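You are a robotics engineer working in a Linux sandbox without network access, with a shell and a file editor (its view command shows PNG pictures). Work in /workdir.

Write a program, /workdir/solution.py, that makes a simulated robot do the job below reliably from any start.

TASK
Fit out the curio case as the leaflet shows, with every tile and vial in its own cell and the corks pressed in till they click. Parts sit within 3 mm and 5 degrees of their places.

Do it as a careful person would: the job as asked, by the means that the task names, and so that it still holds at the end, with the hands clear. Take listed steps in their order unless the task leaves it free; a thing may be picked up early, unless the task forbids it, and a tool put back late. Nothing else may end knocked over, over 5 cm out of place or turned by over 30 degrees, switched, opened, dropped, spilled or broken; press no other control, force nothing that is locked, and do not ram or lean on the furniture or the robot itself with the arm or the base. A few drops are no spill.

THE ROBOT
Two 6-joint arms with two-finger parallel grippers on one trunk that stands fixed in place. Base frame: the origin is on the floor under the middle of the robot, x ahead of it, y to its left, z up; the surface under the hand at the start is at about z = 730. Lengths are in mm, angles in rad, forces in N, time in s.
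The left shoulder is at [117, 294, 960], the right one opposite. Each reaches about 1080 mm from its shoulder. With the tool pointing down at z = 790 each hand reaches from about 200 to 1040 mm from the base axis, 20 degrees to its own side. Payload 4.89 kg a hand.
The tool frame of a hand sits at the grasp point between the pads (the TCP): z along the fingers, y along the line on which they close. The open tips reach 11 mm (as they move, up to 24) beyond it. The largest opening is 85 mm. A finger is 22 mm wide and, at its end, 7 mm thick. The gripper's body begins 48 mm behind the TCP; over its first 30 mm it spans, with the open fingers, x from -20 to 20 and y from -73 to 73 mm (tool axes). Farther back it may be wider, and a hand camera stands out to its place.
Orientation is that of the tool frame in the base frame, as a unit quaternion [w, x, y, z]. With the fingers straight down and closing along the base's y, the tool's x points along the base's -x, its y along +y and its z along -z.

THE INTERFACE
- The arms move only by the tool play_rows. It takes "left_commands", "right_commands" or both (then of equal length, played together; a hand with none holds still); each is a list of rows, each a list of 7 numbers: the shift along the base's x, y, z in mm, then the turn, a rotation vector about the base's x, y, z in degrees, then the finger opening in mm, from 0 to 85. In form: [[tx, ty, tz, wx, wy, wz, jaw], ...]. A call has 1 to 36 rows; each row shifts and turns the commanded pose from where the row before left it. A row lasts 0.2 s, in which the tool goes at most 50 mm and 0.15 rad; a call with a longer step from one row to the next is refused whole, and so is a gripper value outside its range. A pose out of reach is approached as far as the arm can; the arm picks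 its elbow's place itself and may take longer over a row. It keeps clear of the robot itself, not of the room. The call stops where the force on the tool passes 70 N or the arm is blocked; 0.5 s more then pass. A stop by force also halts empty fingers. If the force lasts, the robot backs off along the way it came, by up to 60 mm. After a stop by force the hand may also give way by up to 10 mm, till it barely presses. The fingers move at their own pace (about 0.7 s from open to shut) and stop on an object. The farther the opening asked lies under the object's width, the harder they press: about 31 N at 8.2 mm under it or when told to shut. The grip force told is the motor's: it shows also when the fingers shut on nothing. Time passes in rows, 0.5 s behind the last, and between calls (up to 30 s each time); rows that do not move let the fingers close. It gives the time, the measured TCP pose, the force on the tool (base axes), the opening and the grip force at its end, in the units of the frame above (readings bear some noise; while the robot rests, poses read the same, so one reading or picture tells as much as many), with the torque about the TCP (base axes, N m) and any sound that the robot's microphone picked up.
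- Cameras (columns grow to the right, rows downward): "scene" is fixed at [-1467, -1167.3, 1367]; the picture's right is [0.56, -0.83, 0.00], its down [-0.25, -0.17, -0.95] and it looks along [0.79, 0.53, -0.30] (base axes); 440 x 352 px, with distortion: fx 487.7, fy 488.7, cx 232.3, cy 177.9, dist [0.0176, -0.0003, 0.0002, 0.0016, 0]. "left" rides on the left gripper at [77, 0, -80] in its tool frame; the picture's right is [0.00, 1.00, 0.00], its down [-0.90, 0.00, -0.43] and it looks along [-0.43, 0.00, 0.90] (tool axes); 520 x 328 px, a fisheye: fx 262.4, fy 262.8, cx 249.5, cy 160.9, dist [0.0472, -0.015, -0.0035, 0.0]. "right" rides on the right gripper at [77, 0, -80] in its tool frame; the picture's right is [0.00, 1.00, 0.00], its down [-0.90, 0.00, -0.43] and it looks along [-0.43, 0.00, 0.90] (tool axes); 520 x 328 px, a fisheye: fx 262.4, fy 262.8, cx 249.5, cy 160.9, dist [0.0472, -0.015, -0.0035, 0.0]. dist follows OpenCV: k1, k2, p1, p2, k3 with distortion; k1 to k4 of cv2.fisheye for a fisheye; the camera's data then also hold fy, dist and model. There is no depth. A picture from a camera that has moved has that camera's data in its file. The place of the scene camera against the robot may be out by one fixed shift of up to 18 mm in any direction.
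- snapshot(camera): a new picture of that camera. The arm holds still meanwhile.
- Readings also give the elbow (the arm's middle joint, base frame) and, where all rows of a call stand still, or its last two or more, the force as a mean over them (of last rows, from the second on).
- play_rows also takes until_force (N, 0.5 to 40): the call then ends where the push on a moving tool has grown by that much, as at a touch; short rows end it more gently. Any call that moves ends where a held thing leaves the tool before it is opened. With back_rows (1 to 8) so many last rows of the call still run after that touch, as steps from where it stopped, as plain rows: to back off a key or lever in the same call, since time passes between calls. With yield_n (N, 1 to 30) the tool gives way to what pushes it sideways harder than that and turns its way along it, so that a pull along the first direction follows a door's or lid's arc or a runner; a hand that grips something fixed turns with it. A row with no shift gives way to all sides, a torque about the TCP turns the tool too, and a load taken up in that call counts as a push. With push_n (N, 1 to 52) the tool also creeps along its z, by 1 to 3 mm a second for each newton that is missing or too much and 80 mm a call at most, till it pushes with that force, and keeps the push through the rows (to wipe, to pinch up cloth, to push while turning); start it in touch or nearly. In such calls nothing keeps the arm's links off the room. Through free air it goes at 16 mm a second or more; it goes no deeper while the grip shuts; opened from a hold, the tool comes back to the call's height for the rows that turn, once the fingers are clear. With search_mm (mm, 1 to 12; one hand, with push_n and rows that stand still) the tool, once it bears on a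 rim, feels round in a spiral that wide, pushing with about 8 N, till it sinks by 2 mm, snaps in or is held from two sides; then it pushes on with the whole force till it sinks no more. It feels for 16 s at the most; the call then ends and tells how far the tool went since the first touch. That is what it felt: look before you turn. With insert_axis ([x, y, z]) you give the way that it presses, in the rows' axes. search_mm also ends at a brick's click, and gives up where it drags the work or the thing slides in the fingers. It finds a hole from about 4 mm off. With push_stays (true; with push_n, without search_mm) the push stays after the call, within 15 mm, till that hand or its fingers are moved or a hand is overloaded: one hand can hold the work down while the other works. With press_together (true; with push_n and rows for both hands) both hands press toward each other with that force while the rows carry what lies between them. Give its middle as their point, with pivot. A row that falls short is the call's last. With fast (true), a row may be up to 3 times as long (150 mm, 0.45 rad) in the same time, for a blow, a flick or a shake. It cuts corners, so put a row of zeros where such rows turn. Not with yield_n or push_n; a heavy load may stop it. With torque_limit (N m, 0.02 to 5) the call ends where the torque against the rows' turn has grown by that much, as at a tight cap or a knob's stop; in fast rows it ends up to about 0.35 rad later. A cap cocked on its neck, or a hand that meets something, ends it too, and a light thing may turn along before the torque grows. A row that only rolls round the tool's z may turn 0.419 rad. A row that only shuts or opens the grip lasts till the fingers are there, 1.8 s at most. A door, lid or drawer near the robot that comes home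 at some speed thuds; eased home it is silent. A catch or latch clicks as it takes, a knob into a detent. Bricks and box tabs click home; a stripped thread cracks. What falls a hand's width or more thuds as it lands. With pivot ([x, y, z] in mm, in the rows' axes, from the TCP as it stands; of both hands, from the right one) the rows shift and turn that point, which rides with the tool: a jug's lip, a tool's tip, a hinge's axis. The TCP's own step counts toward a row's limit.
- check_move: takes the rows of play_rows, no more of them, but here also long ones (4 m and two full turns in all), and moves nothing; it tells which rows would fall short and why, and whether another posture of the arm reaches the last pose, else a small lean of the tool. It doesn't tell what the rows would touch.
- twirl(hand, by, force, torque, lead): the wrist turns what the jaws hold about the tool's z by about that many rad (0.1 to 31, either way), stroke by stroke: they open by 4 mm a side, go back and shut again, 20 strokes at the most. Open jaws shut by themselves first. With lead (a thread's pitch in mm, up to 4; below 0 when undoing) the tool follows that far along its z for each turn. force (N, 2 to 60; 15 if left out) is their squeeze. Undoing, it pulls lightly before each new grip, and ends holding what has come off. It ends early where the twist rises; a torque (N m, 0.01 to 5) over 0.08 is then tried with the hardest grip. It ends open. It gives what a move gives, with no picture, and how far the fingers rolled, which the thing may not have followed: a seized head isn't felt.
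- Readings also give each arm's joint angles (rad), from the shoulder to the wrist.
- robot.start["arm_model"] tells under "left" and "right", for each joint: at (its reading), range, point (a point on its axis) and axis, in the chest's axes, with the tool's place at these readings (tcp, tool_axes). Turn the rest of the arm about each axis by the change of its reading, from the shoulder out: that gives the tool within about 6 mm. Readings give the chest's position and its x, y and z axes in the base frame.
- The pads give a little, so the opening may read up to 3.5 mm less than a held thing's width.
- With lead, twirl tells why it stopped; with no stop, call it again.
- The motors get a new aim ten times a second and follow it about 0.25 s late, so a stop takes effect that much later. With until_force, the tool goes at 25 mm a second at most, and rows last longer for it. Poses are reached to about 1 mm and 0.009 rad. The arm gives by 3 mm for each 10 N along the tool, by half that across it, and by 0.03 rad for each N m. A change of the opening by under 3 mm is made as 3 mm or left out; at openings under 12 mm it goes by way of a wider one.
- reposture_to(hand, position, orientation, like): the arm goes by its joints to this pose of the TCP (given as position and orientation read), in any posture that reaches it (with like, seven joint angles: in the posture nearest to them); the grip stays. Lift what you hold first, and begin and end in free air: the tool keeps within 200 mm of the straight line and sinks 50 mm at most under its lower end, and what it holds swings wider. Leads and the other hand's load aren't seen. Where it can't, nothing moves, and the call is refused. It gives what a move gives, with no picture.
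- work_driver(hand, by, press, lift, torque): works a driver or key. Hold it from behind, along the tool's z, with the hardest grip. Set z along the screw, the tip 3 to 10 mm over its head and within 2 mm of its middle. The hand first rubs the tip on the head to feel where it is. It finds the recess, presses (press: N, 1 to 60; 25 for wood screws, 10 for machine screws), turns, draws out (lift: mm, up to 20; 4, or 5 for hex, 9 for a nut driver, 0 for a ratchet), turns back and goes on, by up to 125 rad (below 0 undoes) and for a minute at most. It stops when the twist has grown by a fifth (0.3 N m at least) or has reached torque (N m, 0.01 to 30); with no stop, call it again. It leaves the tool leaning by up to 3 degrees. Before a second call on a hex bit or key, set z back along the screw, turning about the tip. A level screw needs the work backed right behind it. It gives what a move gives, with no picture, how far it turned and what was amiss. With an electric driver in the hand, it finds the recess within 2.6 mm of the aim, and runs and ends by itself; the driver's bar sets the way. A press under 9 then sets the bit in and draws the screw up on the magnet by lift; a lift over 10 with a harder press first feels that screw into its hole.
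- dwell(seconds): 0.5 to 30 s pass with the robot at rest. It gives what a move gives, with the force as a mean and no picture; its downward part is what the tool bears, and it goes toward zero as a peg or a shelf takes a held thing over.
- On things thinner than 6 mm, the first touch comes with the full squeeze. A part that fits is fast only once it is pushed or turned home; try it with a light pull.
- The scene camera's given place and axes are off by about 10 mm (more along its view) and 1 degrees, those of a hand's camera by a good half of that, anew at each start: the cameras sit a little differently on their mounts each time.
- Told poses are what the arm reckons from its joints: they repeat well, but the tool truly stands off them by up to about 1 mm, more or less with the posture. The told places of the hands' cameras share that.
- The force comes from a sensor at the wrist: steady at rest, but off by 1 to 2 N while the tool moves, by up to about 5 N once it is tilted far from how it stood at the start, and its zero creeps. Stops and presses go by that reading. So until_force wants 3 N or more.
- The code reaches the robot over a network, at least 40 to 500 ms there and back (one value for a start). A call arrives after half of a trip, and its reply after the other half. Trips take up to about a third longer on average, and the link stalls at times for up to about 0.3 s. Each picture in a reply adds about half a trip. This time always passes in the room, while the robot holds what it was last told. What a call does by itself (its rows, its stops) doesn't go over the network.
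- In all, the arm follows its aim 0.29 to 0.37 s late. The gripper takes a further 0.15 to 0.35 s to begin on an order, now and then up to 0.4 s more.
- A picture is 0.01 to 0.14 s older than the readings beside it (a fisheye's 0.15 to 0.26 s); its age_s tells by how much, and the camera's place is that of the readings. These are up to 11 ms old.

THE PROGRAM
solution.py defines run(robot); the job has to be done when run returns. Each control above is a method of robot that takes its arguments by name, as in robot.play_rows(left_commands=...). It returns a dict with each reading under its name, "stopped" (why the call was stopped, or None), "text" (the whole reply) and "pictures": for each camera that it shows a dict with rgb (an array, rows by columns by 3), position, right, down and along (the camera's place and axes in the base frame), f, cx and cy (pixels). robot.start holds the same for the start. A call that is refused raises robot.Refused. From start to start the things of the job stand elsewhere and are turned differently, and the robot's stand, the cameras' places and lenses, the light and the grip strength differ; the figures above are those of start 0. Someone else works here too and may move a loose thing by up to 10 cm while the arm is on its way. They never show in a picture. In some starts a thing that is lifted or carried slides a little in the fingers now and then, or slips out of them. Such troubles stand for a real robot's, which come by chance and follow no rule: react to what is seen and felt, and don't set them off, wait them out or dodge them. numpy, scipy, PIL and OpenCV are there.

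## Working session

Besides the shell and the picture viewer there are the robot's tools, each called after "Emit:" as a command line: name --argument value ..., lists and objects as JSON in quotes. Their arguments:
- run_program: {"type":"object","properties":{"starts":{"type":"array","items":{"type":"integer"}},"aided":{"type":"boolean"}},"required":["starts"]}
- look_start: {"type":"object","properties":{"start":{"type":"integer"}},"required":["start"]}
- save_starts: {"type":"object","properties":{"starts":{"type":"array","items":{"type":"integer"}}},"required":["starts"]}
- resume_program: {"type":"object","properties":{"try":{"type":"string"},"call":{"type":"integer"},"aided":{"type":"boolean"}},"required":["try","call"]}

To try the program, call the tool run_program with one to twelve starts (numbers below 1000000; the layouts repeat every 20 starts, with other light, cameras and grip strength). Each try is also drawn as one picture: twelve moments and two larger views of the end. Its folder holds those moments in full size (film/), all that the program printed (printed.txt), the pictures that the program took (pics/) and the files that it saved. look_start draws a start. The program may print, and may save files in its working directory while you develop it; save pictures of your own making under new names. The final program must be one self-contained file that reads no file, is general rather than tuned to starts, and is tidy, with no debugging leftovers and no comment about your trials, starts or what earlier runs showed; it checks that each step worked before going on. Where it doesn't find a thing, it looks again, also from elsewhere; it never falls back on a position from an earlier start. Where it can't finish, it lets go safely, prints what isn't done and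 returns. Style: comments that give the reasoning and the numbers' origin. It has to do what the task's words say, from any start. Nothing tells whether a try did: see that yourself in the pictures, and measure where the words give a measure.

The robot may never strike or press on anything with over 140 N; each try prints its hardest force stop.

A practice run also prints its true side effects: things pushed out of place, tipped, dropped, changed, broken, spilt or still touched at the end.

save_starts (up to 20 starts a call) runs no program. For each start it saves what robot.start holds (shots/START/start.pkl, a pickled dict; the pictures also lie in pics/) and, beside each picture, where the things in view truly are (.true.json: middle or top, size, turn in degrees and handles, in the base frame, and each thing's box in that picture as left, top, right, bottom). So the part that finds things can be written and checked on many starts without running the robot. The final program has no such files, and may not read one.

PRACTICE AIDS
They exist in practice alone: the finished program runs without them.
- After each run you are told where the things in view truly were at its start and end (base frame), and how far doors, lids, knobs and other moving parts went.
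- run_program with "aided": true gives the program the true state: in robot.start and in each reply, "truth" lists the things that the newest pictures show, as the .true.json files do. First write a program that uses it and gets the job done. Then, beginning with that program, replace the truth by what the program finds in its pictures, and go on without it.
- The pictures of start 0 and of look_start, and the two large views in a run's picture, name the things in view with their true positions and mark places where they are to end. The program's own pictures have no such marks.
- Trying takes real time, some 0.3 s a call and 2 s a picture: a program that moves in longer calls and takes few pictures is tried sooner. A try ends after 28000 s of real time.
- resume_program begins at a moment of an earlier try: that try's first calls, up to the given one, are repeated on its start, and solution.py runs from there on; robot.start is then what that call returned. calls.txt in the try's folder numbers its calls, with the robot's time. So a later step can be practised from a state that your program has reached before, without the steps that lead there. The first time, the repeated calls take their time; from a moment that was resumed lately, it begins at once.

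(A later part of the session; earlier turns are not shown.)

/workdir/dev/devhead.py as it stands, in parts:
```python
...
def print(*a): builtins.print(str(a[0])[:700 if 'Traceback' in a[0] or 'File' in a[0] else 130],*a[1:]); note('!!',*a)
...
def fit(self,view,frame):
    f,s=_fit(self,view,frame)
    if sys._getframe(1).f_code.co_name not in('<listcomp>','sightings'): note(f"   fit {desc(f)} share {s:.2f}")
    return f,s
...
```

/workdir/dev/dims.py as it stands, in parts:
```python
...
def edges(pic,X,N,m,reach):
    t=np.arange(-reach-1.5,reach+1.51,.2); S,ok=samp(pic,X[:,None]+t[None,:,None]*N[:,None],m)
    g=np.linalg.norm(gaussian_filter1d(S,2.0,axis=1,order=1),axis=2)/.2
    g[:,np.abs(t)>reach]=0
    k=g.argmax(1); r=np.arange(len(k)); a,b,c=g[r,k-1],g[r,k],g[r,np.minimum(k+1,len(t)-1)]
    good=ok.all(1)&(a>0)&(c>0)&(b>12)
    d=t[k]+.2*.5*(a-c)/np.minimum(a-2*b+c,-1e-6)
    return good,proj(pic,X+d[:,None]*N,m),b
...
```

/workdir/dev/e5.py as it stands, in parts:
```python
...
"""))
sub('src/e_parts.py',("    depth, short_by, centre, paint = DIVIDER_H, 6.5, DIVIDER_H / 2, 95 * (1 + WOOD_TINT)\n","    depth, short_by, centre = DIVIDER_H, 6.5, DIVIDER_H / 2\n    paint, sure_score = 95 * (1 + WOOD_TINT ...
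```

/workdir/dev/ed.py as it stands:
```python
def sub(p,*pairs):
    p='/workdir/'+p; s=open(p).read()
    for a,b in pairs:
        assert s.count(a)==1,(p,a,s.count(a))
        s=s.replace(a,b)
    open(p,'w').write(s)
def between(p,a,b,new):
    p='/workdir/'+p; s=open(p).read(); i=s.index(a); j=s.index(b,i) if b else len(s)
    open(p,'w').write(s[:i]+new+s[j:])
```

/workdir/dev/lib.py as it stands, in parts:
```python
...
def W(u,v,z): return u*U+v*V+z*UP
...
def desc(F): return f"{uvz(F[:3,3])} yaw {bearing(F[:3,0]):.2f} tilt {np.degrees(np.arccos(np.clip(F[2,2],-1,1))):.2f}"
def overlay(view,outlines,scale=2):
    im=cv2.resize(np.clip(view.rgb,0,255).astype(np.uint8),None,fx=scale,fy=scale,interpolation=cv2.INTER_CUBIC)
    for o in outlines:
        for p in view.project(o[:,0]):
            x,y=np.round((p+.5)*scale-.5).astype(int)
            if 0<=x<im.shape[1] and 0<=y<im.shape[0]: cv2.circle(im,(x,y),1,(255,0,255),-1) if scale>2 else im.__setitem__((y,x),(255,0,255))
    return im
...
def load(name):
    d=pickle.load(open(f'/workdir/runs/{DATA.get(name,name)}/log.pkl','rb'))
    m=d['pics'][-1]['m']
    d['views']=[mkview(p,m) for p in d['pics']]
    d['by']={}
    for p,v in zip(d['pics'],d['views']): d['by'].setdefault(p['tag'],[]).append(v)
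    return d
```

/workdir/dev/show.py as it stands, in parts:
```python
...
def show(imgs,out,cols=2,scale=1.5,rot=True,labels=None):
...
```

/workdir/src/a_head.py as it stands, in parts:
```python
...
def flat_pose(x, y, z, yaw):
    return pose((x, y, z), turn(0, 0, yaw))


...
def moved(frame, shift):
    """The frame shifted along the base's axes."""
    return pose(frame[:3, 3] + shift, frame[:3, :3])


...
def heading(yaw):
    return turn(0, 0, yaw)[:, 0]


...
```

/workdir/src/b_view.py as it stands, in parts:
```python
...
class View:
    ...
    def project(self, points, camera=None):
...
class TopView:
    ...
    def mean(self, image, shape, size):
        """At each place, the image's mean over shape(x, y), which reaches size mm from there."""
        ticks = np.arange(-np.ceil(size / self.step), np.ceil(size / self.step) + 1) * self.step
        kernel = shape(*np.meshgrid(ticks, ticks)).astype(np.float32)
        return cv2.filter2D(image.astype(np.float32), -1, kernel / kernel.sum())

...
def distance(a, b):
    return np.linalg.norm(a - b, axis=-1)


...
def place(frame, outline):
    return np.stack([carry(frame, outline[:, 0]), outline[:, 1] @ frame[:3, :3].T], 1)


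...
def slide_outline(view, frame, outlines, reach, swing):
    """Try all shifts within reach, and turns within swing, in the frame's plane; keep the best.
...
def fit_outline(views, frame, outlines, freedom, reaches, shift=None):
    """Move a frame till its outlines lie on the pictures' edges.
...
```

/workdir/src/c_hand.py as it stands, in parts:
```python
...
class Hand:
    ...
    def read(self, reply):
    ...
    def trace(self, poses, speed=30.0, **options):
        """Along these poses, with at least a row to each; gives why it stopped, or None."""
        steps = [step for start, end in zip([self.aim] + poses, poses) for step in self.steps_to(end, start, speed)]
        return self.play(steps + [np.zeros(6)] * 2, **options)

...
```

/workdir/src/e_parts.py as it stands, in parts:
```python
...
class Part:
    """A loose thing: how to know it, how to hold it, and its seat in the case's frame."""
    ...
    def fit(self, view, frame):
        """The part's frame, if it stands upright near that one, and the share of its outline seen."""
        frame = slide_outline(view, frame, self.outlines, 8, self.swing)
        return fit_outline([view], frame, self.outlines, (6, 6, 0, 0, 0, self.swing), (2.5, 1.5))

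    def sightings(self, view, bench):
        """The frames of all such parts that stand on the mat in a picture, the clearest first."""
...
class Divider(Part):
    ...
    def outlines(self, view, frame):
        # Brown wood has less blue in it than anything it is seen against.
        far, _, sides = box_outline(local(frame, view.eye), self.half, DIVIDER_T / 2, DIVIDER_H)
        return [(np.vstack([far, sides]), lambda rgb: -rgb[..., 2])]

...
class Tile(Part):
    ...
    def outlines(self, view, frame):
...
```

Emit:
run_program --starts '[28,29,30,31,32,33,34,35]'

```text
start 28: the program ran to its end; ended at 1218 s after 574 calls; force stops 0; side effects: none; picture: runs/032_start28/film.png
truly, at the start (base frame, mm): short divider middle [554.0, -521.0, 751.0], turned -135.0 degrees; short divider middle [580.0, -547.0, 751.0], turned -135.0 degrees; short divider middle [606.0, -573.0, 751.0], turned -135.0 degrees; long divider middle [632.0, -599.0, 751.0], turned -135.0 degrees; long divider middle [659.0, -626.0, 751.0], turned -135.0 degrees; cream reel tile middle [940.0, -56.0, 762.0], turned -128.0 degrees; red die tile middle [948.0, -290.0, 758.0], turned -133.0 degrees; black cog tile middle [884.0, -113.0, 758.0], turned -138.0 degrees; blue knob tile middle [1001.0, -116.0, 762.0], turned -130.0 degrees; yellow marble tile middle [827.0, -169.0, 762.0], turned -135.0 degrees; purple thimble tile middle [944.0, -173.0, 760.0], turned -140.0 degrees; green acorn tile middle [1061.0, -176.0, 764.0], turned -132.0 degrees; orange compass tile middle [888.0, -229.0, 757.0], turned -137.0 degrees; teal bead tile middle [1004.0, -233.0, 761.0], turned -129.0 degrees; red pigment vial middle [523.0, -452.0, 767.0], turned -135.0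 degrees; blue pigment vial middle [481.0, -495.0, 767.0], turned -135.0 degrees
truly, at the end (base frame, mm): short divider middle [736.0, -402.0, 755.0], turned 135.0 degrees; short divider middle [807.0, -331.0, 755.0], turned 135.0 degrees; short divider middle [771.0, -367.0, 755.0], turned 135.0 degrees; long divider middle [754.0, -349.0, 755.0], turned -135.0 degrees; long divider middle [789.0, -384.0, 755.0], turned -135.0 degrees; cream reel tile middle [790.0, -420.0, 766.0], turned -135.0 degrees; red die tile middle [753.0, -455.0, 762.0], turned -135.0 degrees; black cog tile middle [825.0, -313.0, 762.0], turned -135.0 degrees; blue knob tile middle [789.0, -348.0, 766.0], turned -135.0 degrees; yellow marble tile middle [754.0, -385.0, 766.0], turned -134.0 degrees; purple thimble tile middle [788.0, -279.0, 764.0], turned -135.0 degrees; green acorn tile middle [753.0, -313.0, 768.0], turned -135.0 degrees; orange compass tile middle [719.0, -349.0, 761.0], turned -135.0 degrees; teal bead tile middle [683.0, -385.0, 765.0], turned -135.0 degrees; red pigment vial middle [860.0, -349.0, 771.0], turned -135.0 degrees; blue pigment vial middle [825.0, -384.0, 771.0], turned -134.0 degrees
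the tile for row 2, column 1: the fingers did not shut on it
The case is fitted out.

start 29: the program ran to its end; ended at 1173 s after 530 calls; force stops 0; side effects: none; picture: runs/032_start29/film.png
truly, at the start (base frame, mm): short divider middle [554.0, -521.0, 751.0], turned -135.0 degrees; short divider middle [580.0, -547.0, 751.0], turned -135.0 degrees; short divider middle [606.0, -573.0, 751.0], turned -135.0 degrees; long divider middle [632.0, -599.0, 751.0], turned -135.0 degrees; long divider middle [659.0, -626.0, 751.0], turned -135.0 degrees; cream reel tile middle [940.0, -56.0, 762.0], turned -128.0 degrees; red die tile middle [948.0, -290.0, 758.0], turned -133.0 degrees; black cog tile middle [884.0, -113.0, 758.0], turned -138.0 degrees; blue knob tile middle [1001.0, -116.0, 762.0], turned -130.0 degrees; yellow marble tile middle [827.0, -169.0, 762.0], turned -135.0 degrees; purple thimble tile middle [944.0, -173.0, 760.0], turned -140.0 degrees; green acorn tile middle [1061.0, -176.0, 764.0], turned -132.0 degrees; orange compass tile middle [888.0, -229.0, 757.0], turned -137.0 degrees; teal bead tile middle [1004.0, -233.0, 761.0], turned -129.0 degrees; red pigment vial middle [523.0, -452.0, 767.0], turned -135.0 degrees; blue pigment vial middle [481.0, -495.0, 767.0], turned -135.0 degrees
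truly, at the end (base frame, mm): short divider middle [736.0, -403.0, 755.0], turned 135.0 degrees; short divider middle [806.0, -332.0, 755.0], turned 135.0 degrees; short divider middle [771.0, -367.0, 755.0], turned 135.0 degrees; long divider middle [754.0, -350.0, 755.0], turned -135.0 degrees; long divider middle [789.0, -385.0, 755.0], turned -135.0 degrees; cream reel tile middle [790.0, -420.0, 766.0], turned -135.0 degrees; red die tile middle [754.0, -456.0, 762.0], turned -135.0 degrees; black cog tile middle [824.0, -315.0, 762.0], turned -134.0 degrees; blue knob tile middle [789.0, -349.0, 766.0], turned -135.0 degrees; yellow marble tile middle [753.0, -385.0, 766.0], turned -135.0 degrees; purple thimble tile middle [788.0, -280.0, 764.0], turned -135.0 degrees; green acorn tile middle [754.0, -315.0, 768.0], turned -135.0 degrees; orange compass tile middle [719.0, -349.0, 761.0], turned -135.0 degrees; teal bead tile middle [685.0, -385.0, 765.0], turned -135.0 degrees; red pigment vial middle [860.0, -349.0, 771.0], turned -134.0 degrees; blue pigment vial middle [825.0, -385.0, 771.0], turned -135.0 degrees
The case is fitted out.

start 30: the program ran to its end; ended at 1192 s after 532 calls; force stops 0; side effects: none; picture: runs/032_start30/film.png
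truly, at the start (base frame, mm): short divider middle [554.0, -521.0, 751.0], turned -135.0 degrees; short divider middle [580.0, -547.0, 751.0], turned -135.0 degrees; short divider middle [606.0, -573.0, 751.0], turned -135.0 degrees; long divider middle [632.0, -599.0, 751.0], turned -135.0 degrees; long divider middle [659.0, -626.0, 751.0], turned -135.0 degrees; cream reel tile middle [940.0, -56.0, 762.0], turned -128.0 degrees; red die tile middle [948.0, -290.0, 758.0], turned -133.0 degrees; black cog tile middle [884.0, -113.0, 758.0], turned -138.0 degrees; blue knob tile middle [1001.0, -116.0, 762.0], turned -130.0 degrees; yellow marble tile middle [827.0, -169.0, 762.0], turned -135.0 degrees; purple thimble tile middle [944.0, -173.0, 760.0], turned -140.0 degrees; green acorn tile middle [1061.0, -176.0, 764.0], turned -132.0 degrees; orange compass tile middle [888.0, -229.0, 757.0], turned -137.0 degrees; teal bead tile middle [1004.0, -233.0, 761.0], turned -129.0 degrees; red pigment vial middle [523.0, -452.0, 767.0], turned -135.0 degrees; blue pigment vial middle [481.0, -495.0, 767.0], turned -135.0 degrees
truly, at the end (base frame, mm): short divider middle [736.0, -402.0, 755.0], turned 135.0 degrees; short divider middle [806.0, -332.0, 755.0], turned 135.0 degrees; short divider middle [771.0, -367.0, 755.0], turned 135.0 degrees; long divider middle [789.0, -385.0, 755.0], turned -135.0 degrees; long divider middle [753.0, -349.0, 755.0], turned -135.0 degrees; cream reel tile middle [789.0, -420.0, 766.0], turned -135.0 degrees; red die tile middle [754.0, -455.0, 762.0], turned -135.0 degrees; black cog tile middle [824.0, -314.0, 762.0], turned -135.0 degrees; blue knob tile middle [788.0, -350.0, 766.0], turned -135.0 degrees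; yellow marble tile middle [753.0, -385.0, 766.0], turned -134.0 degrees; purple thimble tile middle [790.0, -278.0, 764.0], turned -135.0 degrees; green acorn tile middle [753.0, -314.0, 768.0], turned -134.0 degrees; orange compass tile middle [719.0, -349.0, 761.0], turned -135.0 degrees; teal bead tile middle [684.0, -384.0, 765.0], turned -135.0 degrees; red pigment vial middle [860.0, -349.0, 771.0], turned -132.0 degrees; blue pigment vial middle [825.0, -384.0, 771.0], turned -135.0 degrees
The case is fitted out.

start 31: the program ran to its end; ended at 1190 s after 541 calls; force stops 0; side effects: none; picture: runs/032_start31/film.png
truly, at the start (base frame, mm): short divider middle [554.0, -521.0, 751.0], turned -135.0 degrees; short divider middle [580.0, -547.0, 751.0], turned -135.0 degrees; short divider middle [606.0, -573.0, 751.0], turned -135.0 degrees; long divider middle [632.0, -599.0, 751.0], turned -135.0 degrees; long divider middle [659.0, -626.0, 751.0], turned -135.0 degrees; cream reel tile middle [940.0, -56.0, 762.0], turned -128.0 degrees; red die tile middle [948.0, -290.0, 758.0], turned -133.0 degrees; black cog tile middle [884.0, -113.0, 758.0], turned -138.0 degrees; blue knob tile middle [1001.0, -116.0, 762.0], turned -130.0 degrees; yellow marble tile middle [827.0, -169.0, 762.0], turned -135.0 degrees; purple thimble tile middle [944.0, -173.0, 760.0], turned -140.0 degrees; green acorn tile middle [1061.0, -176.0, 764.0], turned -132.0 degrees; orange compass tile middle [888.0, -229.0, 757.0], turned -137.0 degrees; teal bead tile middle [1004.0, -233.0, 761.0], turned -129.0 degrees; red pigment vial middle [523.0, -452.0, 767.0], turned -135.0 degrees; blue pigment vial middle [481.0, -495.0, 767.0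], turned -135.0 degrees
truly, at the end (base frame, mm): short divider middle [736.0, -403.0, 755.0], turned 135.0 degrees; short divider middle [771.0, -368.0, 755.0], turned 135.0 degrees; short divider middle [806.0, -332.0, 755.0], turned 135.0 degrees; long divider middle [789.0, -385.0, 755.0], turned -135.0 degrees; long divider middle [753.0, -350.0, 755.0], turned -135.0 degrees; cream reel tile middle [789.0, -421.0, 766.0], turned -135.0 degrees; red die tile middle [754.0, -456.0, 762.0], turned -135.0 degrees; black cog tile middle [823.0, -315.0, 762.0], turned -135.0 degrees; blue knob tile middle [789.0, -350.0, 766.0], turned -135.0 degrees; yellow marble tile middle [754.0, -386.0, 766.0], turned -135.0 degrees; purple thimble tile middle [788.0, -279.0, 764.0], turned -132.0 degrees; green acorn tile middle [753.0, -315.0, 768.0], turned -135.0 degrees; orange compass tile middle [718.0, -350.0, 761.0], turned -135.0 degrees; teal bead tile middle [684.0, -385.0, 765.0], turned -135.0 degrees; red pigment vial middle [860.0, -350.0, 771.0], turned -134.0 degrees; blue pigment vial middle [825.0, -385.0, 771.0], turned -135.0 degrees
The case is fitted out.

start 32: the program ran to its end; ended at 1318 s after 528 calls; force stops 0; side effects: none; picture: runs/032_start32/film.png
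truly, at the start (base frame, mm): short divider middle [554.0, -521.0, 751.0], turned -135.0 degrees; short divider middle [580.0, -547.0, 751.0], turned -135.0 degrees; short divider middle [606.0, -573.0, 751.0], turned -135.0 degrees; long divider middle [632.0, -599.0, 751.0], turned -135.0 degrees; long divider middle [659.0, -626.0, 751.0], turned -135.0 degrees; cream reel tile middle [940.0, -56.0, 762.0], turned -128.0 degrees; red die tile middle [948.0, -290.0, 758.0], turned -133.0 degrees; black cog tile middle [884.0, -113.0, 758.0], turned -138.0 degrees; blue knob tile middle [1001.0, -116.0, 762.0], turned -130.0 degrees; yellow marble tile middle [827.0, -169.0, 762.0], turned -135.0 degrees; purple thimble tile middle [944.0, -173.0, 760.0], turned -140.0 degrees; green acorn tile middle [1061.0, -176.0, 764.0], turned -132.0 degrees; orange compass tile middle [888.0, -229.0, 757.0], turned -137.0 degrees; teal bead tile middle [1004.0, -233.0, 761.0], turned -129.0 degrees; red pigment vial middle [523.0, -452.0, 767.0], turned -135.0 degrees; blue pigment vial middle [481.0, -495.0, 767.0], turned -135.0 degrees
truly, at the end (base frame, mm): short divider middle [735.0, -403.0, 755.0], turned 135.0 degrees; short divider middle [771.0, -367.0, 755.0], turned 135.0 degrees; short divider middle [806.0, -332.0, 755.0], turned 135.0 degrees; long divider middle [753.0, -350.0, 755.0], turned -135.0 degrees; long divider middle [789.0, -385.0, 755.0], turned -135.0 degrees; cream reel tile middle [789.0, -420.0, 766.0], turned -134.0 degrees; red die tile middle [753.0, -456.0, 762.0], turned -135.0 degrees; black cog tile middle [824.0, -314.0, 762.0], turned -134.0 degrees; blue knob tile middle [789.0, -350.0, 766.0], turned -135.0 degrees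; yellow marble tile middle [754.0, -386.0, 766.0], turned -134.0 degrees; purple thimble tile middle [788.0, -279.0, 764.0], turned -135.0 degrees; green acorn tile middle [753.0, -315.0, 768.0], turned -135.0 degrees; orange compass tile middle [717.0, -350.0, 761.0], turned -135.0 degrees; teal bead tile middle [684.0, -385.0, 765.0], turned -135.0 degrees; red pigment vial middle [860.0, -349.0, 771.0], turned -135.0 degrees; blue pigment vial middle [825.0, -385.0, 771.0], turned -135.0 degrees
The case is fitted out.

start 33: the program ran to its end; ended at 1368 s after 613 calls; force stops 0; side effects: none; picture: runs/032_start33/film.png
truly, at the start (base frame, mm): short divider middle [554.0, -521.0, 751.0], turned -135.0 degrees; short divider middle [580.0, -547.0, 751.0], turned -135.0 degrees; short divider middle [606.0, -573.0, 751.0], turned -135.0 degrees; long divider middle [632.0, -599.0, 751.0], turned -135.0 degrees; long divider middle [659.0, -626.0, 751.0], turned -135.0 degrees; cream reel tile middle [940.0, -56.0, 762.0], turned -128.0 degrees; red die tile middle [948.0, -290.0, 758.0], turned -133.0 degrees; black cog tile middle [884.0, -113.0, 758.0], turned -138.0 degrees; blue knob tile middle [1001.0, -116.0, 762.0], turned -130.0 degrees; yellow marble tile middle [827.0, -169.0, 762.0], turned -135.0 degrees; purple thimble tile middle [944.0, -173.0, 760.0], turned -140.0 degrees; green acorn tile middle [1061.0, -176.0, 764.0], turned -132.0 degrees; orange compass tile middle [888.0, -229.0, 757.0], turned -137.0 degrees; teal bead tile middle [1004.0, -233.0, 761.0], turned -129.0 degrees; red pigment vial middle [523.0, -452.0, 767.0], turned -135.0 degrees; blue pigment vial middle [481.0, -495.0, 767.0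], turned -135.0 degrees
truly, at the end (base frame, mm): short divider middle [771.0, -367.0, 755.0], turned 135.0 degrees; short divider middle [806.0, -332.0, 755.0], turned 135.0 degrees; short divider middle [736.0, -403.0, 755.0], turned 135.0 degrees; long divider middle [789.0, -385.0, 755.0], turned -135.0 degrees; long divider middle [753.0, -350.0, 755.0], turned -135.0 degrees; cream reel tile middle [789.0, -421.0, 766.0], turned -137.0 degrees; red die tile middle [754.0, -456.0, 762.0], turned -135.0 degrees; black cog tile middle [824.0, -314.0, 762.0], turned -135.0 degrees; blue knob tile middle [789.0, -350.0, 766.0], turned -135.0 degrees; yellow marble tile middle [753.0, -386.0, 766.0], turned -134.0 degrees; purple thimble tile middle [789.0, -279.0, 764.0], turned -135.0 degrees; green acorn tile middle [754.0, -315.0, 768.0], turned -135.0 degrees; orange compass tile middle [718.0, -350.0, 761.0], turned -134.0 degrees; teal bead tile middle [683.0, -385.0, 765.0], turned -135.0 degrees; red pigment vial middle [860.0, -350.0, 771.0], turned -134.0 degrees; blue pigment vial middle [825.0, -385.0, 771.0], turned -135.0 degrees
the tile for row 2, column 2: it did not look to be where it had been seen
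the tile for row 2, column 2: it did not go into its cell
The case is fitted out.

start 34: the program ran to its end; ended at 1210 s after 530 calls; force stops 0; side effects: none; picture: runs/032_start34/film.png
truly, at the start (base frame, mm): short divider middle [554.0, -521.0, 751.0], turned -135.0 degrees; short divider middle [580.0, -547.0, 751.0], turned -135.0 degrees; short divider middle [606.0, -573.0, 751.0], turned -135.0 degrees; long divider middle [632.0, -599.0, 751.0], turned -135.0 degrees; long divider middle [659.0, -626.0, 751.0], turned -135.0 degrees; cream reel tile middle [940.0, -56.0, 762.0], turned -128.0 degrees; red die tile middle [948.0, -290.0, 758.0], turned -133.0 degrees; black cog tile middle [884.0, -113.0, 758.0], turned -138.0 degrees; blue knob tile middle [1001.0, -116.0, 762.0], turned -130.0 degrees; yellow marble tile middle [827.0, -169.0, 762.0], turned -135.0 degrees; purple thimble tile middle [944.0, -173.0, 760.0], turned -140.0 degrees; green acorn tile middle [1061.0, -176.0, 764.0], turned -132.0 degrees; orange compass tile middle [888.0, -229.0, 757.0], turned -137.0 degrees; teal bead tile middle [1004.0, -233.0, 761.0], turned -129.0 degrees; red pigment vial middle [523.0, -452.0, 767.0], turned -135.0 degrees; blue pigment vial middle [481.0, -495.0, 767.0], turned -135.0 degrees
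truly, at the end (base frame, mm): short divider middle [771.0, -367.0, 755.0], turned 135.0 degrees; short divider middle [806.0, -332.0, 755.0], turned 135.0 degrees; short divider middle [736.0, -403.0, 755.0], turned 135.0 degrees; long divider middle [788.0, -385.0, 755.0], turned -135.0 degrees; long divider middle [753.0, -350.0, 755.0], turned -135.0 degrees; cream reel tile middle [789.0, -421.0, 766.0], turned -135.0 degrees; red die tile middle [752.0, -456.0, 762.0], turned -135.0 degrees; black cog tile middle [824.0, -315.0, 762.0], turned -135.0 degrees; blue knob tile middle [788.0, -350.0, 766.0], turned -135.0 degrees; yellow marble tile middle [753.0, -385.0, 766.0], turned -135.0 degrees; purple thimble tile middle [788.0, -278.0, 764.0], turned -134.0 degrees; green acorn tile middle [753.0, -314.0, 768.0], turned -135.0 degrees; orange compass tile middle [718.0, -349.0, 761.0], turned -135.0 degrees; teal bead tile middle [683.0, -385.0, 765.0], turned -135.0 degrees; red pigment vial middle [860.0, -350.0, 771.0], turned -135.0 degrees; blue pigment vial middle [824.0, -385.0, 771.0], turned -135.0 degrees
The case is fitted out.

start 35: the program ran to its end; ended at 1763 s after 696 calls; force stops 0; side effects: none; picture: runs/032_start35/film.png
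truly, at the start (base frame, mm): short divider middle [554.0, -521.0, 751.0], turned -135.0 degrees; short divider middle [580.0, -547.0, 751.0], turned -135.0 degrees; short divider middle [606.0, -573.0, 751.0], turned -135.0 degrees; long divider middle [632.0, -599.0, 751.0], turned -135.0 degrees; long divider middle [659.0, -626.0, 751.0], turned -135.0 degrees; cream reel tile middle [940.0, -56.0, 762.0], turned -128.0 degrees; red die tile middle [948.0, -290.0, 758.0], turned -133.0 degrees; black cog tile middle [884.0, -113.0, 758.0], turned -138.0 degrees; blue knob tile middle [1001.0, -116.0, 762.0], turned -130.0 degrees; yellow marble tile middle [827.0, -169.0, 762.0], turned -135.0 degrees; purple thimble tile middle [944.0, -173.0, 760.0], turned -140.0 degrees; green acorn tile middle [1061.0, -176.0, 764.0], turned -132.0 degrees; orange compass tile middle [888.0, -229.0, 757.0], turned -137.0 degrees; teal bead tile middle [1004.0, -233.0, 761.0], turned -129.0 degrees; red pigment vial middle [523.0, -452.0, 767.0], turned -135.0 degrees; blue pigment vial middle [481.0, -495.0, 767.0], turned -135.0 degrees
truly, at the end (base frame, mm): short divider middle [735.0, -403.0, 755.0], turned 135.0 degrees; short divider middle [805.0, -332.0, 755.0], turned 135.0 degrees; short divider middle [770.0, -367.0, 755.0], turned 135.0 degrees; long divider middle [788.0, -385.0, 755.0], turned -135.0 degrees; long divider middle [752.0, -350.0, 755.0], turned -135.0 degrees; cream reel tile middle [789.0, -420.0, 766.0], turned -134.0 degrees; red die tile middle [753.0, -456.0, 762.0], turned -135.0 degrees; black cog tile middle [884.0, -113.0, 758.0], turned -138.0 degrees; blue knob tile middle [1001.0, -116.0, 762.0], turned -130.0 degrees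; yellow marble tile middle [753.0, -384.0, 766.0], turned -134.0 degrees; purple thimble tile middle [944.0, -173.0, 760.0], turned -140.0 degrees; green acorn tile middle [1061.0, -176.0, 764.0], turned -132.0 degrees; orange compass tile middle [887.0, -229.0, 757.0], turned -137.0 degrees; teal bead tile middle [1004.0, -233.0, 761.0], turned -129.0 degrees; red pigment vial middle [523.0, -452.0, 767.0], turned -135.0 degrees; blue pigment vial middle [481.0, -495.0, 767.0], turned -135.0 degrees
a long divider: it slipped out of the fingers
a short divider: it slipped out of the fingers
the tile for row 2, column 3: it does not look to lie flat in its cell
Stopped: the tile for row 2, column 3 has fallen and is nowhere to be seen. Not done: the tile for row 2, column 3, the tile for r
```

```bash
cd /workdir; grep -n "row 2, column 3" -A45 runs/032_start35/trace.txt | head -90 | cut -c1-200; cat dev/show.py
```

```text
207:== the tile for row 2, column 3
208-   grip cost 0 w33+12 lean 0>0 cam 47>45 put [259.48 805.58 744.07] yaw -44.95 tilt 0.00 0.8s
209-   look 51 sight
210-   fit [458.06 705.64 740.07] yaw -44.94 tilt 0.00 share 0.52
211-   look 52 sight
212-   fit [464.5  705.48 740.07] yaw -45.00 tilt 0.00 share 0.78
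213-    904.1 r grasp        uvz[464.29 704.84 785.9 ] gap 45.1 F[-0.4 -0.4  0.5] until=5  
214-    907.0 r grasp        uvz[464.29 704.84 786.1 ] gap 22.5 F[-0.5 -0.2  0.8]   
215-   look 53 insert
216-    919.3 r seat_tile    uvz[259.51 804.69 831.7 ] gap 22.5 F[-0.4 -0.3  0.1]   
217-    923.3 r seat_tile    uvz[259.65 804.4  790.  ] gap 22.5 F[-0.3 -0.8  1.1] until=4 HIT 
218-    926.0 r release      uvz[259.51 804.4  790.1 ] gap 30.9 F[-0.4 -0.3  0.3]   
219-   look 54 lies_in_cell
220:!! the tile for row 2, column 3: it does not look to lie flat in its cell
221-    931.9 r let_go       uvz[254.13 804.97 865.2 ] gap 30.9 F[-0.5 -0.4 -0.3]   
222:== the tile for row 2, column 3
223-   look 55 lies_in_cell
224-   look 56 look_round
225-   look 57 look_round
226-   look 58 look_round
227-   look 59 look_round
228-   look 60 look_round
229-   located [337.27 794.91 785.9 ] yaw 40.39 tilt 80.39 mid [337.41 785.05 787.57] score 0.22
230-   look 61 look_round
231-   look 62 look_round
232-   look 63 look_round
233-   look 64 look_round
234-   look 65 look_round
235-   located [340.52 830.31 785.4 ] yaw -76.16 tilt 93.80 mid [340.37 820.34 784.74] score 0.22
236-   look 66 look_round
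237-   look 67 look_round
238-   look 68 look_round
239-   look 69 look_round
240-   look 70 look_round
241-   located [282.15 783.88 781.76] yaw 19.68 tilt 87.54 mid [292.14 783.96 782.19] score 0.23
242-   look 71 look_round
243-   look 72 look_round
244-   look 73 look_round
245-   look 74 look_round
246-   look 75 look_round
247-   located [ 230.96 1027.31  763.2 ] yaw -131.13 tilt 149.06 mid [ 233.83 1031.58  754.62] score 0.24
248-   look 76 look_round
249-   look 77 look_round
250-   look 78 look_round
251-   look 79 look_round
252-   look 80 look_round
253-   located [112.72 678.06 743.78] yaw 88.01 tilt 5.86 mid [112.26 677.15 753.73] score 0.17
254-   look 81 look_round
255-   look 82 look_round
256-   look 83 look_round
257-   look 84 look_round
258-   look 85 look_round
259-   located [ 96.94 700.65 742.18] yaw -140.92 tilt 4.80 mid [ 96.55 699.91 752.14] score 0.08
260-   look 86 look_round
261-   look 87 look_round
262-   look 88 look_round
263-   look 89 look_round
264-   look 90 look_round
265-   located [ 231.72 1023.33  763.79] yaw 37.76 tilt 118.40 mid [ 231.   1032.1   759.03] score 0.29
266-   look 91 look_round
267-   look 92 look_round
--
318:!! Stopped: the tile for row 2, column 3 has fallen and is nowhere to be seen. Not done: the tile for row 2, column 3, the tile for row 2, column 2, the tile for row 2, column 1, the tile for row 
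import pickle, sys, numpy as np, cv2
from PIL import Image
def show(imgs,out,cols=2,scale=1.5,rot=True,labels=None):
    t=[]
    for i,im in enumerate(imgs):
        im=np.asarray(im)
        if im.dtype!=np.uint8: im=np.clip(im,0,255).astype(np.uint8)
        if im.ndim==2: im=np.dstack([im]*3)
        if rot: im=im[::-1,::-1]
        im=cv2.resize(np.ascontiguousarray(im),None,fx=scale,fy=scale,interpolation=cv2.INTER_CUBIC)
        cv2.putText(im,str(labels[i] if labels else i),(5,22),0,.7,(255,0,255),2)
        t.append(im)
    H=max(x.shape[0] for x in t); Wd=max(x.shape[1] for x in t)
    t=[np.pad(x,((0,H-x.shape[0]),(0,Wd-x.shape[1]),(0,0))) for x in t]
    while len(t)%cols: t.append(np.zeros_like(t[0]))
    Image.fromarray(np.vstack([np.hstack(t[i:i+cols]) for i in range(0,len(t),cols)])).save(out)
if __name__=='__main__':
    pics=pickle.load(open(f'/workdir/runs/{sys.argv[1]}/log.pkl','rb'))['pics']
    idx=[int(x) for x in sys.argv[2].split(',')]
    show([pics[i]['rgb'] for i in idx],'/workdir/pics/v.png',cols=int(sys.argv[3]),scale=float(sys.argv[4]),labels=idx)
```

```bash
cd /workdir/dev; python3 show.py 032_start35 51,52,53,54 2 1.5; cat lib.py
```

```text
import glob, pickle, sys, time
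exec(''.join(open(f).read() for f in sorted(glob.glob('/workdir/src/[a-z]_*.py'))))
from show import show
np.set_printoptions(suppress=True,precision=2,linewidth=200)
U=np.array([1,1,0])/2**.5; V=np.array([1,-1,0])/2**.5
def W(u,v,z): return u*U+v*V+z*UP
def uvz(p): p=np.asarray(p); return np.stack([p@U,p@V,p[...,2]],-1)
def mkview(p,m=np.eye(4)): return View(p,pose(p['tcp'],p['R']),p['gap'],m)
def desc(F): return f"{uvz(F[:3,3])} yaw {bearing(F[:3,0]):.2f} tilt {np.degrees(np.arccos(np.clip(F[2,2],-1,1))):.2f}"
def overlay(view,outlines,scale=2):
    im=cv2.resize(np.clip(view.rgb,0,255).astype(np.uint8),None,fx=scale,fy=scale,interpolation=cv2.INTER_CUBIC)
    for o in outlines:
        for p in view.project(o[:,0]):
            x,y=np.round((p+.5)*scale-.5).astype(int)
            if 0<=x<im.shape[1] and 0<=y<im.shape[0]: cv2.circle(im,(x,y),1,(255,0,255),-1) if scale>2 else im.__setitem__((y,x),(255,0,255))
    return im
DATA={1:'009_start1',2:'009_start2',3:'010_start3',8:'010_start8',9:'010_start9',4:'011_start4',6:'011_start6',7:'011_start7'}
def load(name):
    d=pickle.load(open(f'/workdir/runs/{DATA.get(name,name)}/log.pkl','rb'))
    m=d['pics'][-1]['m']
    d['views']=[mkview(p,m) for p in d['pics']]
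    d['by']={}
    for p,v in zip(d['pics'],d['views']): d['by'].setdefault(p['tag'],[]).append(v)
    return d
```

View /workdir/pics/v.png

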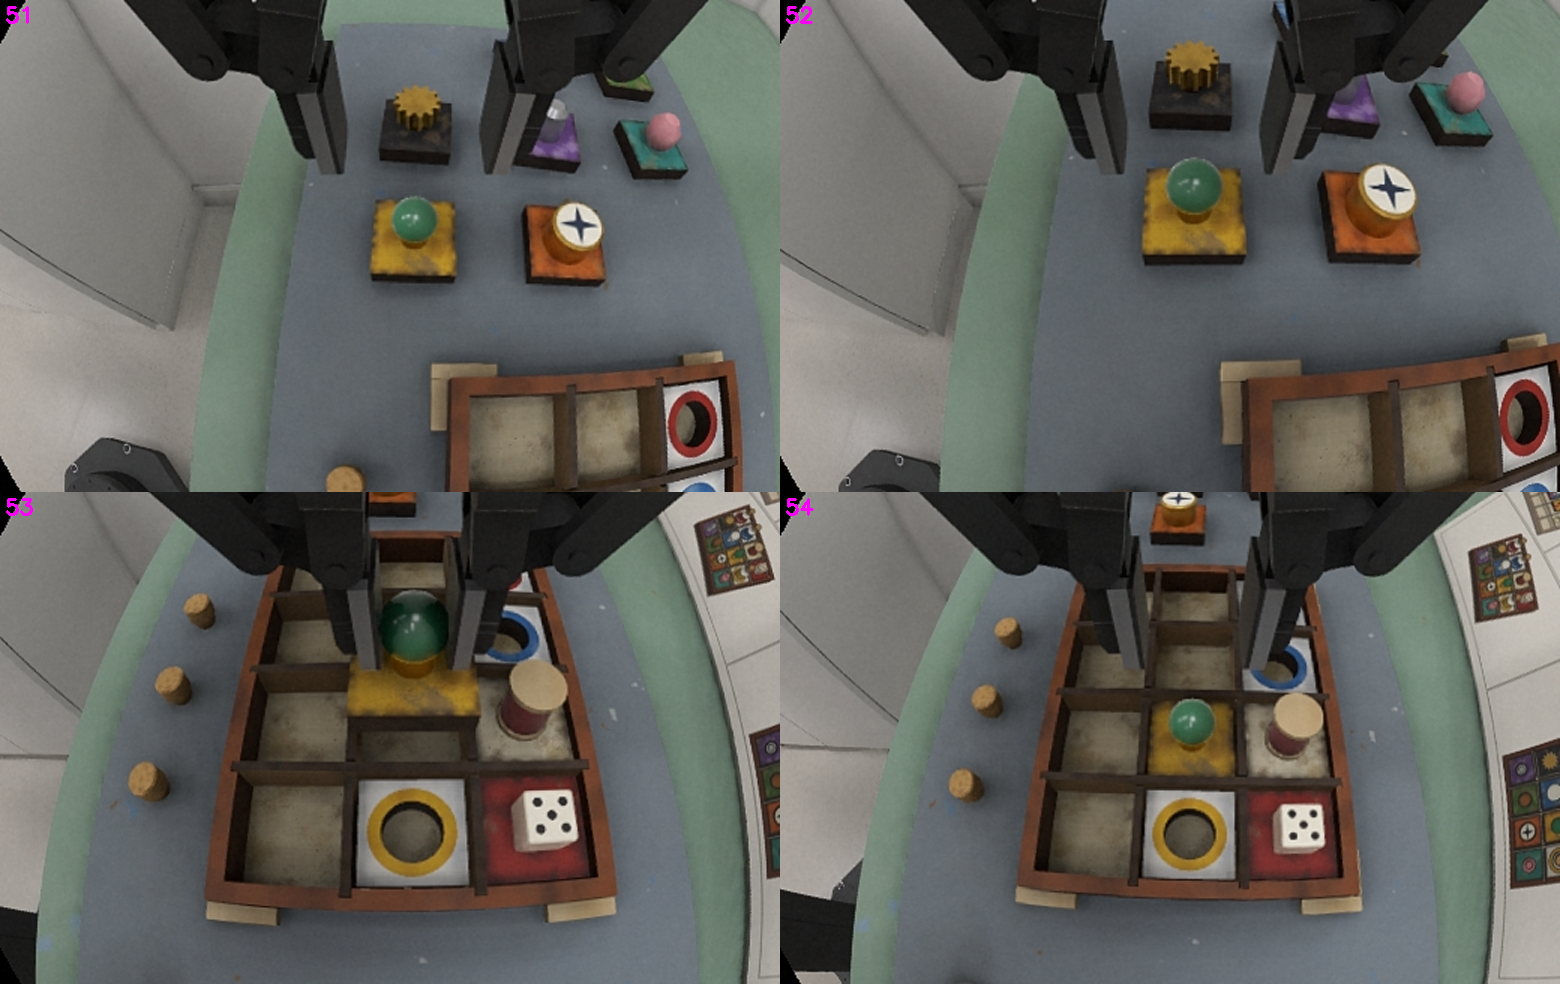

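```bash
cd /workdir/dev; cat > t30.py <<'EOF'
from lib import *
d=load('032_start35'); P=d['pics']
ims=[]
for i in (51,52):
    p=P[i]; v=d['views'][i]; t=Tile('t',np.eye(4)); F=p['frame']; print(desc(F))
    S=slide_outline(v,F,t.outlines,8,10); print(' slide',desc(S))
    G,s=t.fit(v,F); print(' fit',desc(G),s)
    for fr in (F,G):
        im=overlay(v,[place(fr,o) for o,_ in t.outlines(v,fr)],4); c=(v.project(fr[:3,3])*4).astype(int)
        ims.append(im[max(0,c[1]-250):c[1]+250,c[0]-250:c[0]+250])
    for du in (-6,-3,0,3,6):
        G,s=t.fit(v,moved(flat_pose(*W(464.5,705.5,F[2,3]),-45),du*U)); print('   ',du,desc(G),s)
show(ims,'/workdir/pics/v.png',cols=4,scale=0.8)
EOF
OMP_NUM_THREADS=1 python3 t30.py
```

```text
[453.17 705.29 740.07] yaw -42.88 tilt 0.00
 slide [458.17 705.1  740.07] yaw -45.38 tilt 0.00
 fit [458.06 705.64 740.07] yaw -44.94 tilt 0.00 0.5208333333333334
    -6 [464.8  705.67 740.07] yaw -45.13 tilt 0.00 0.9473684210526315
    -3 [464.8  705.67 740.07] yaw -45.13 tilt 0.00 0.9473684210526315
    0 [464.8  705.67 740.07] yaw -45.13 tilt 0.00 0.9473684210526315
    3 [464.8  705.67 740.07] yaw -45.13 tilt 0.00 0.9473684210526315
    6 [464.8  705.67 740.07] yaw -45.13 tilt 0.00 0.9473684210526315
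[458.06 705.64 740.07] yaw -44.94 tilt 0.00
 slide [465.06 705.63 740.07] yaw -44.94 tilt 0.00
 fit [464.5  705.48 740.07] yaw -45.00 tilt 0.00 0.776595744680851
    -6 [464.5  705.47 740.07] yaw -44.98 tilt 0.00 0.7659574468085106
    -3 [464.5  705.47 740.07] yaw -44.98 tilt 0.00 0.7659574468085106
    0 [464.5  705.47 740.07] yaw -44.98 tilt 0.00 0.7659574468085106
    3 [464.5  705.47 740.07] yaw -44.98 tilt 0.00 0.7659574468085106
    6 [464.5  705.47 740.07] yaw -44.98 tilt 0.00 0.7659574468085106
```

View /workdir/pics/v.png

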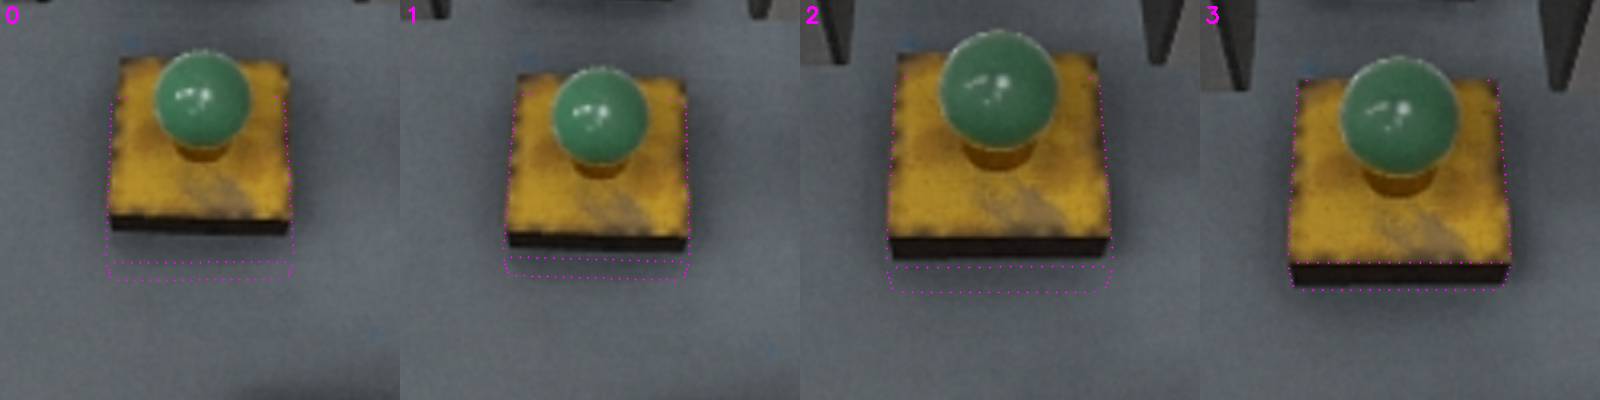

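```bash
cd /workdir/dev; cat > t31.py <<'EOF'
import glob,re,numpy as np
rows=[]
for f in sorted(glob.glob('/workdir/runs/0[23]*/trace.txt')):
    L=open(f).read().split('\n'); name=''
    for i,l in enumerate(L):
        if l.startswith('== '): name=l[3:]
        if 'sight' in l and i+3<len(L) and 'sight' in L[i+2] and ' fit ' in L[i+1] and ' fit ' in L[i+3]:
            a,b=[np.array(re.findall(r'-?\d+\.?\d*',L[k]),float) for k in (i+1,i+3)]
            rows.append((f.split('/')[3],name,np.hypot(*(a-b)[:2]),abs(a[3]-b[3]),a[-1],b[-1],l.split()[1]))
for kind in ('divider','tile','vial','cork'):
    r=[x for x in rows if kind in x[1]]; A=np.array([x[2:6] for x in r])
    print(kind,len(r),'shift',np.percentile(A[:,0],[50,90,99,100]).round(1),'share1',np.percentile(A[:,2],[0,1,10,50]).round(2),'share2',np.percentile(A[:,3],[0,1,10,50]).round(2))
    for x in sorted(r,key=lambda x:-x[2])[:6]: print('   ',x[0],x[1],np.round(x[2:6],2),x[6])
EOF
python3 t31.py; grep -c "does not look to lie flat" ../runs/0[23]*/trace.txt | grep -v ":0"
```

```text
divider 327 shift [ 0.3  0.8  8.2 20.6] share1 [0.55 0.68 0.76 0.88] share2 [0.55 0.65 0.73 0.87]
    028_start19 a long divider [20.64  0.09  0.9   0.84] 14
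    027_start19 a long divider [12.93  0.27  0.81  0.78] 14
    027_start19 a long divider [8.57 0.07 0.55 0.65] 19
    028_start19 a long divider [8.29 0.01 0.91 0.86] 17
    030_start8 a long divider [8.09 0.02 0.78 0.78] 19
    032_start33 a long divider [8.   0.03 0.96 0.94] 17
tile 537 shift [ 0.3  0.6  7.  11.4] share1 [0.36 0.46 0.53 0.84] share2 [0.   0.03 0.49 0.77]
    025_start3 the tile for row 2, column 3 [11.36 15.62  0.95  0.09] 37
    027_start18 the tile for row 1, column 3 [11.31  0.    0.86  0.  ] 35
    031_start26 the tile for row 1, column 4 [10.55  1.97  0.65  0.15] 29
    028_start11 the tile for row 2, column 3 [ 7.21 10.    0.86  0.  ] 37
    031_start25 the tile for row 3, column 1 [ 7.08 10.    0.5   0.  ] 65
    028_start19 the tile for row 3, column 1 [ 7.08 10.    0.56  0.  ] 74
vial 151 shift [0.3 0.6 1.  2.5] share1 [0.54 0.6  0.67 0.74] share2 [0.56 0.64 0.72 0.8 ]
    025_start9 the vial for row 1, column 2 [2.52 0.   0.54 0.56] 178
    032_start30 the vial for row 1, column 2 [1.2  0.   0.65 0.74] 73
    025_start9 the vial for row 1, column 2 [0.71 0.   0.74 0.8 ] 148
    025_start3 the vial for row 1, column 1 [0.7  0.   0.69 0.78] 141
    031_start25 the vial for row 1, column 1 [0.69 0.   0.83 0.83] 78
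    027_start20 the vial for row 1, column 1 [0.67 0.   0.67 0.81] 71
cork 147 shift [0.3 0.5 0.7 0.9] share1 [0.38 0.6  0.83 0.94] share2 [0.38 0.57 0.92 0.98]
    030_start6 the cork for row 1, column 1 [0.91 0.   0.58 0.54] 181
    030_start6 the cork for row 1, column 2 [0.73 0.   0.38 0.38] 163
    030_start8 the cork for row 1, column 2 [0.7 0.  1.  1. ] 173
    022_start9 the cork for row 2, column 4 [0.69 0.   0.94 0.96] 91
    026_start10 the cork for row 1, column 1 [0.65 0.   0.81 0.92] 100
    026_start10 the cork for row 1, column 2 [0.65 0.   0.83 0.98] 97
../runs/026_start10/trace.txt:1
../runs/032_start35/trace.txt:1
```

```bash
cd /workdir/dev; cat > t32.py <<'EOF'
from lib import *
truth=np.array([(940,-56),(948,-290),(884,-113),(1001,-116),(827,-169),(944,-173),(1061,-176),(888,-229),(1004,-233)])
names='reel die cog knob marble thimble acorn compass bead'.split()
for f in sorted(glob.glob('/workdir/runs/03*/log.pkl')+glob.glob('/workdir/runs/02[5-9]*/log.pkl')):
    d=pickle.load(open(f,'rb'))
    if not d.get('bench'): continue
    out=[]
    for k,q in d['bench']['parts']:
        if k=='Tile' and q['home'] is not None:
            e=distance(truth,q['home'][:2,3]); i=e.argmin()
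            if e[i]>4: out.append(f"{names[i]} {e[i]:.1f}")
    print(f.split('/')[3],out)
EOF
OMP_NUM_THREADS=1 python3 t32.py
```

```text
025_start1 []
025_start3 []
025_start9 []
026_start10 []
026_start11 ['reel 4.6', 'thimble 4.4']
026_start12 []
026_start13 []
026_start14 []
026_start15 ['marble 5.8']
027_start16 ['reel 4.6', 'thimble 4.1']
027_start17 []
027_start18 []
027_start19 []
027_start20 []
027_start21 ['knob 9.6']
028_start11 []
028_start16 ['reel 5.3', 'thimble 4.7']
028_start17 []
028_start19 []
029_start0 ['knob 5.5']
029_start1 []
029_start2 ['marble 4.3']
029_start3 []
029_start4 []
029_start5 []
030_start6 []
030_start7 []
030_start8 []
030_start9 []
031_start22 ['knob 9.0']
031_start23 []
031_start24 ['knob 7.6']
031_start25 []
031_start26 []
031_start27 ['marble 4.4']
032_start28 []
032_start29 []
032_start30 []
032_start31 []
032_start32 []
032_start33 ['knob 8.9']
032_start34 []
032_start35 ['marble 12.1']
```

```bash
cd /workdir/dev; cat > /tmp/e.py <<'EOF'
from ed import *
sub('src/e_parts.py',("""        frame = slide_outline(view, frame, self.outlines, 8, self.swing)
        return fit_outline([view], frame, self.outlines, (6, 6, 0, 0, 0, self.swing), (2.5, 1.5))
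""","""        best = (frame, 0.0)
        # A fit that has had to go far may have stopped halfway, with only its sides on edges.
        for _ in range(3):
            slid = slide_outline(view, frame, self.outlines, 8, self.swing)
            start, (frame, share) = frame, fit_outline([view], slid, self.outlines,
                                                       (6, 6, 0, 0, 0, self.swing), (2.5, 1.5))
            best = max(best, (frame, share), key=lambda found: found[1])
            if distance(frame[:3, 3], start[:3, 3]) < 2:
                break
        return best
"""))
EOF
PYTHONPATH=. python3 /tmp/e.py
cat > t33.py <<'EOF'
from lib import *
def old(self,view,frame):
    frame = slide_outline(view, frame, self.outlines, 8, self.swing)
    return fit_outline([view], frame, self.outlines, (6, 6, 0, 0, 0, self.swing), (2.5, 1.5))
rng=np.random.default_rng(0); res={}
for run in sys.argv[1:]:
    d=load(run); P=d['pics']
    for i in range(len(P)-2):
        if P[i]['tag']=='sight' and P[i+1]['tag']=='sight' and P[i+2]['tag']=='insert' and P[i]['kind']=='Tile':
            t=Tile('t',np.eye(4)); F=P[i+2]['frame']; v=d['views'][i]
            for r in (6,10,14):
                for k in range(3):
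                    S=moved(F,r*heading(rng.uniform(0,360)))@flat_pose(0,0,0,rng.normal(0,3))
                    for nm,fn in (('old',old),('new',Part.fit)):
                        G,s=fn(t,v,S); e=distance(G[:3,3],F[:3,3])
                        res.setdefault((r,nm),[]).append((e,s))
for k,x in sorted(res.items()):
    x=np.array(x); print(k,len(x),'good',(x[:,0]<2).mean().round(2),'bad accepted',((x[:,0]>=2)&(x[:,1]>0.315)).mean().round(2),'bad>0.45',((x[:,0]>=2)&(x[:,1]>0.45)).mean().round(2),'good shares',np.percentile(x[x[:,0]<2,1],[0,10,50]))
EOF
OMP_NUM_THREADS=1 python3 t33.py 032_start28 032_start29 032_start30 032_start33 032_start34 032_start35
```

```text
(6, 'new') 147 good 1.0 bad accepted 0.0 bad>0.45 0.0 good shares [0.46 0.55 0.83]
(6, 'old') 147 good 0.99 bad accepted 0.01 bad>0.45 0.0 good shares [0.46 0.54 0.84]
(10, 'new') 147 good 0.82 bad accepted 0.1 bad>0.45 0.06 good shares [0.48 0.56 0.83]
(10, 'old') 147 good 0.67 bad accepted 0.2 bad>0.45 0.1 good shares [0.4  0.56 0.83]
(14, 'new') 147 good 0.54 bad accepted 0.16 bad>0.45 0.09 good shares [0.48 0.71 0.82]
(14, 'old') 147 good 0.01 bad accepted 0.45 bad>0.45 0.14 good shares [0.76 0.76 0.76]
```

```bash
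cd /workdir/dev; cat > /tmp/e.py <<'EOF'
from ed import *
between('src/e_parts.py',"        best = (frame, 0.0)\n        # A fit that","    def sightings(",'''        frame = slide_outline(view, frame, self.outlines, 8, self.swing)
        return fit_outline([view], frame, self.outlines, (6, 6, 0, 0, 0, self.swing), (2.5, 1.5))

    def fit_widely(self, view, frame):
        """Begun over 8 mm off, a fit may end with only two sides on edges. So unless three quarters
        of the outline agree, it is begun anew from all round."""
        best = self.fit(view, frame)
        starts = [moved(frame, 11 * heading(yaw)) for yaw in range(0, 360, 60) if best[1] < 0.75]
        return max([best] + [self.fit(view, start) for start in starts], key=lambda found: found[1])

''')
EOF
PYTHONPATH=. python3 /tmp/e.py; sed -i "s/('new',Part.fit)/('new',Part.fit_widely)/; s/for r in (6,10,14)/for r in (0,6,10,14,20)/" t33.py; time OMP_NUM_THREADS=1 python3 t33.py 032_start28 032_start29 032_start30 032_start33 032_start34 032_start35
```

```text
(0, 'new') 147 good 1.0 bad accepted 0.0 bad>0.45 0.0 good shares [0.49 0.54 0.83]
(0, 'old') 147 good 1.0 bad accepted 0.0 bad>0.45 0.0 good shares [0.46 0.52 0.83]
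(6, 'new') 147 good 1.0 bad accepted 0.0 bad>0.45 0.0 good shares [0.48 0.54 0.83]
(6, 'old') 147 good 1.0 bad accepted 0.0 bad>0.45 0.0 good shares [0.43 0.54 0.83]
(10, 'new') 147 good 1.0 bad accepted 0.0 bad>0.45 0.0 good shares [0.48 0.55 0.83]
(10, 'old') 147 good 0.76 bad accepted 0.16 bad>0.45 0.07 good shares [0.44 0.53 0.81]
(14, 'new') 147 good 1.0 bad accepted 0.0 bad>0.45 0.0 good shares [0.46 0.55 0.83]
(14, 'old') 147 good 0.01 bad accepted 0.49 bad>0.45 0.1 good shares [0.76 0.77 0.79]
(20, 'new') 147 good 0.71 bad accepted 0.19 bad>0.45 0.08 good shares [0.49 0.55 0.83]Traceback (most recent call last):
  File "/workdir/dev/t33.py", line 18, in <module>
    x=np.array(x); print(k,len(x),'good',(x[:,0]<2).mean().round(2),'bad accepted',((x[:,0]>=2)&(x[:,1]>0.315)).mean().round(2),'bad>0.45',((x[:,0]>=2)&(x[:,1]>0.45)).mean().round(2),'good shares',np.percentile(x[x[:,0]<2,1],[0,10,50]))
                                                                                                                                                                                                     ~~~~~~~~~~~~~^^^^^^^^^^^^^^^^^^^^^^^^^
    return _quantile_unchecked(
        a, q, axis, out, overwrite_input, method, keepdims, weights)
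    return _ureduce(a,
                    func=_quantile_ureduce_func,
    ...<5 lines>...
                    overwrite_input=overwrite_input,
                    method=method)
    r = func(a, **kwargs)
    result = _quantile(arr,
                       quantiles=q,
    ...<2 lines>...
                       out=out,
                       weights=wgt)
    slices_having_nans = np.isnan(arr[-1, ...])
                                  ~~~^^^^^^^^^
IndexError: index -1 is out of bounds for axis 0 with size 0

real	2m23.382s
user	2m21.800s
sys	0m1.492s
```

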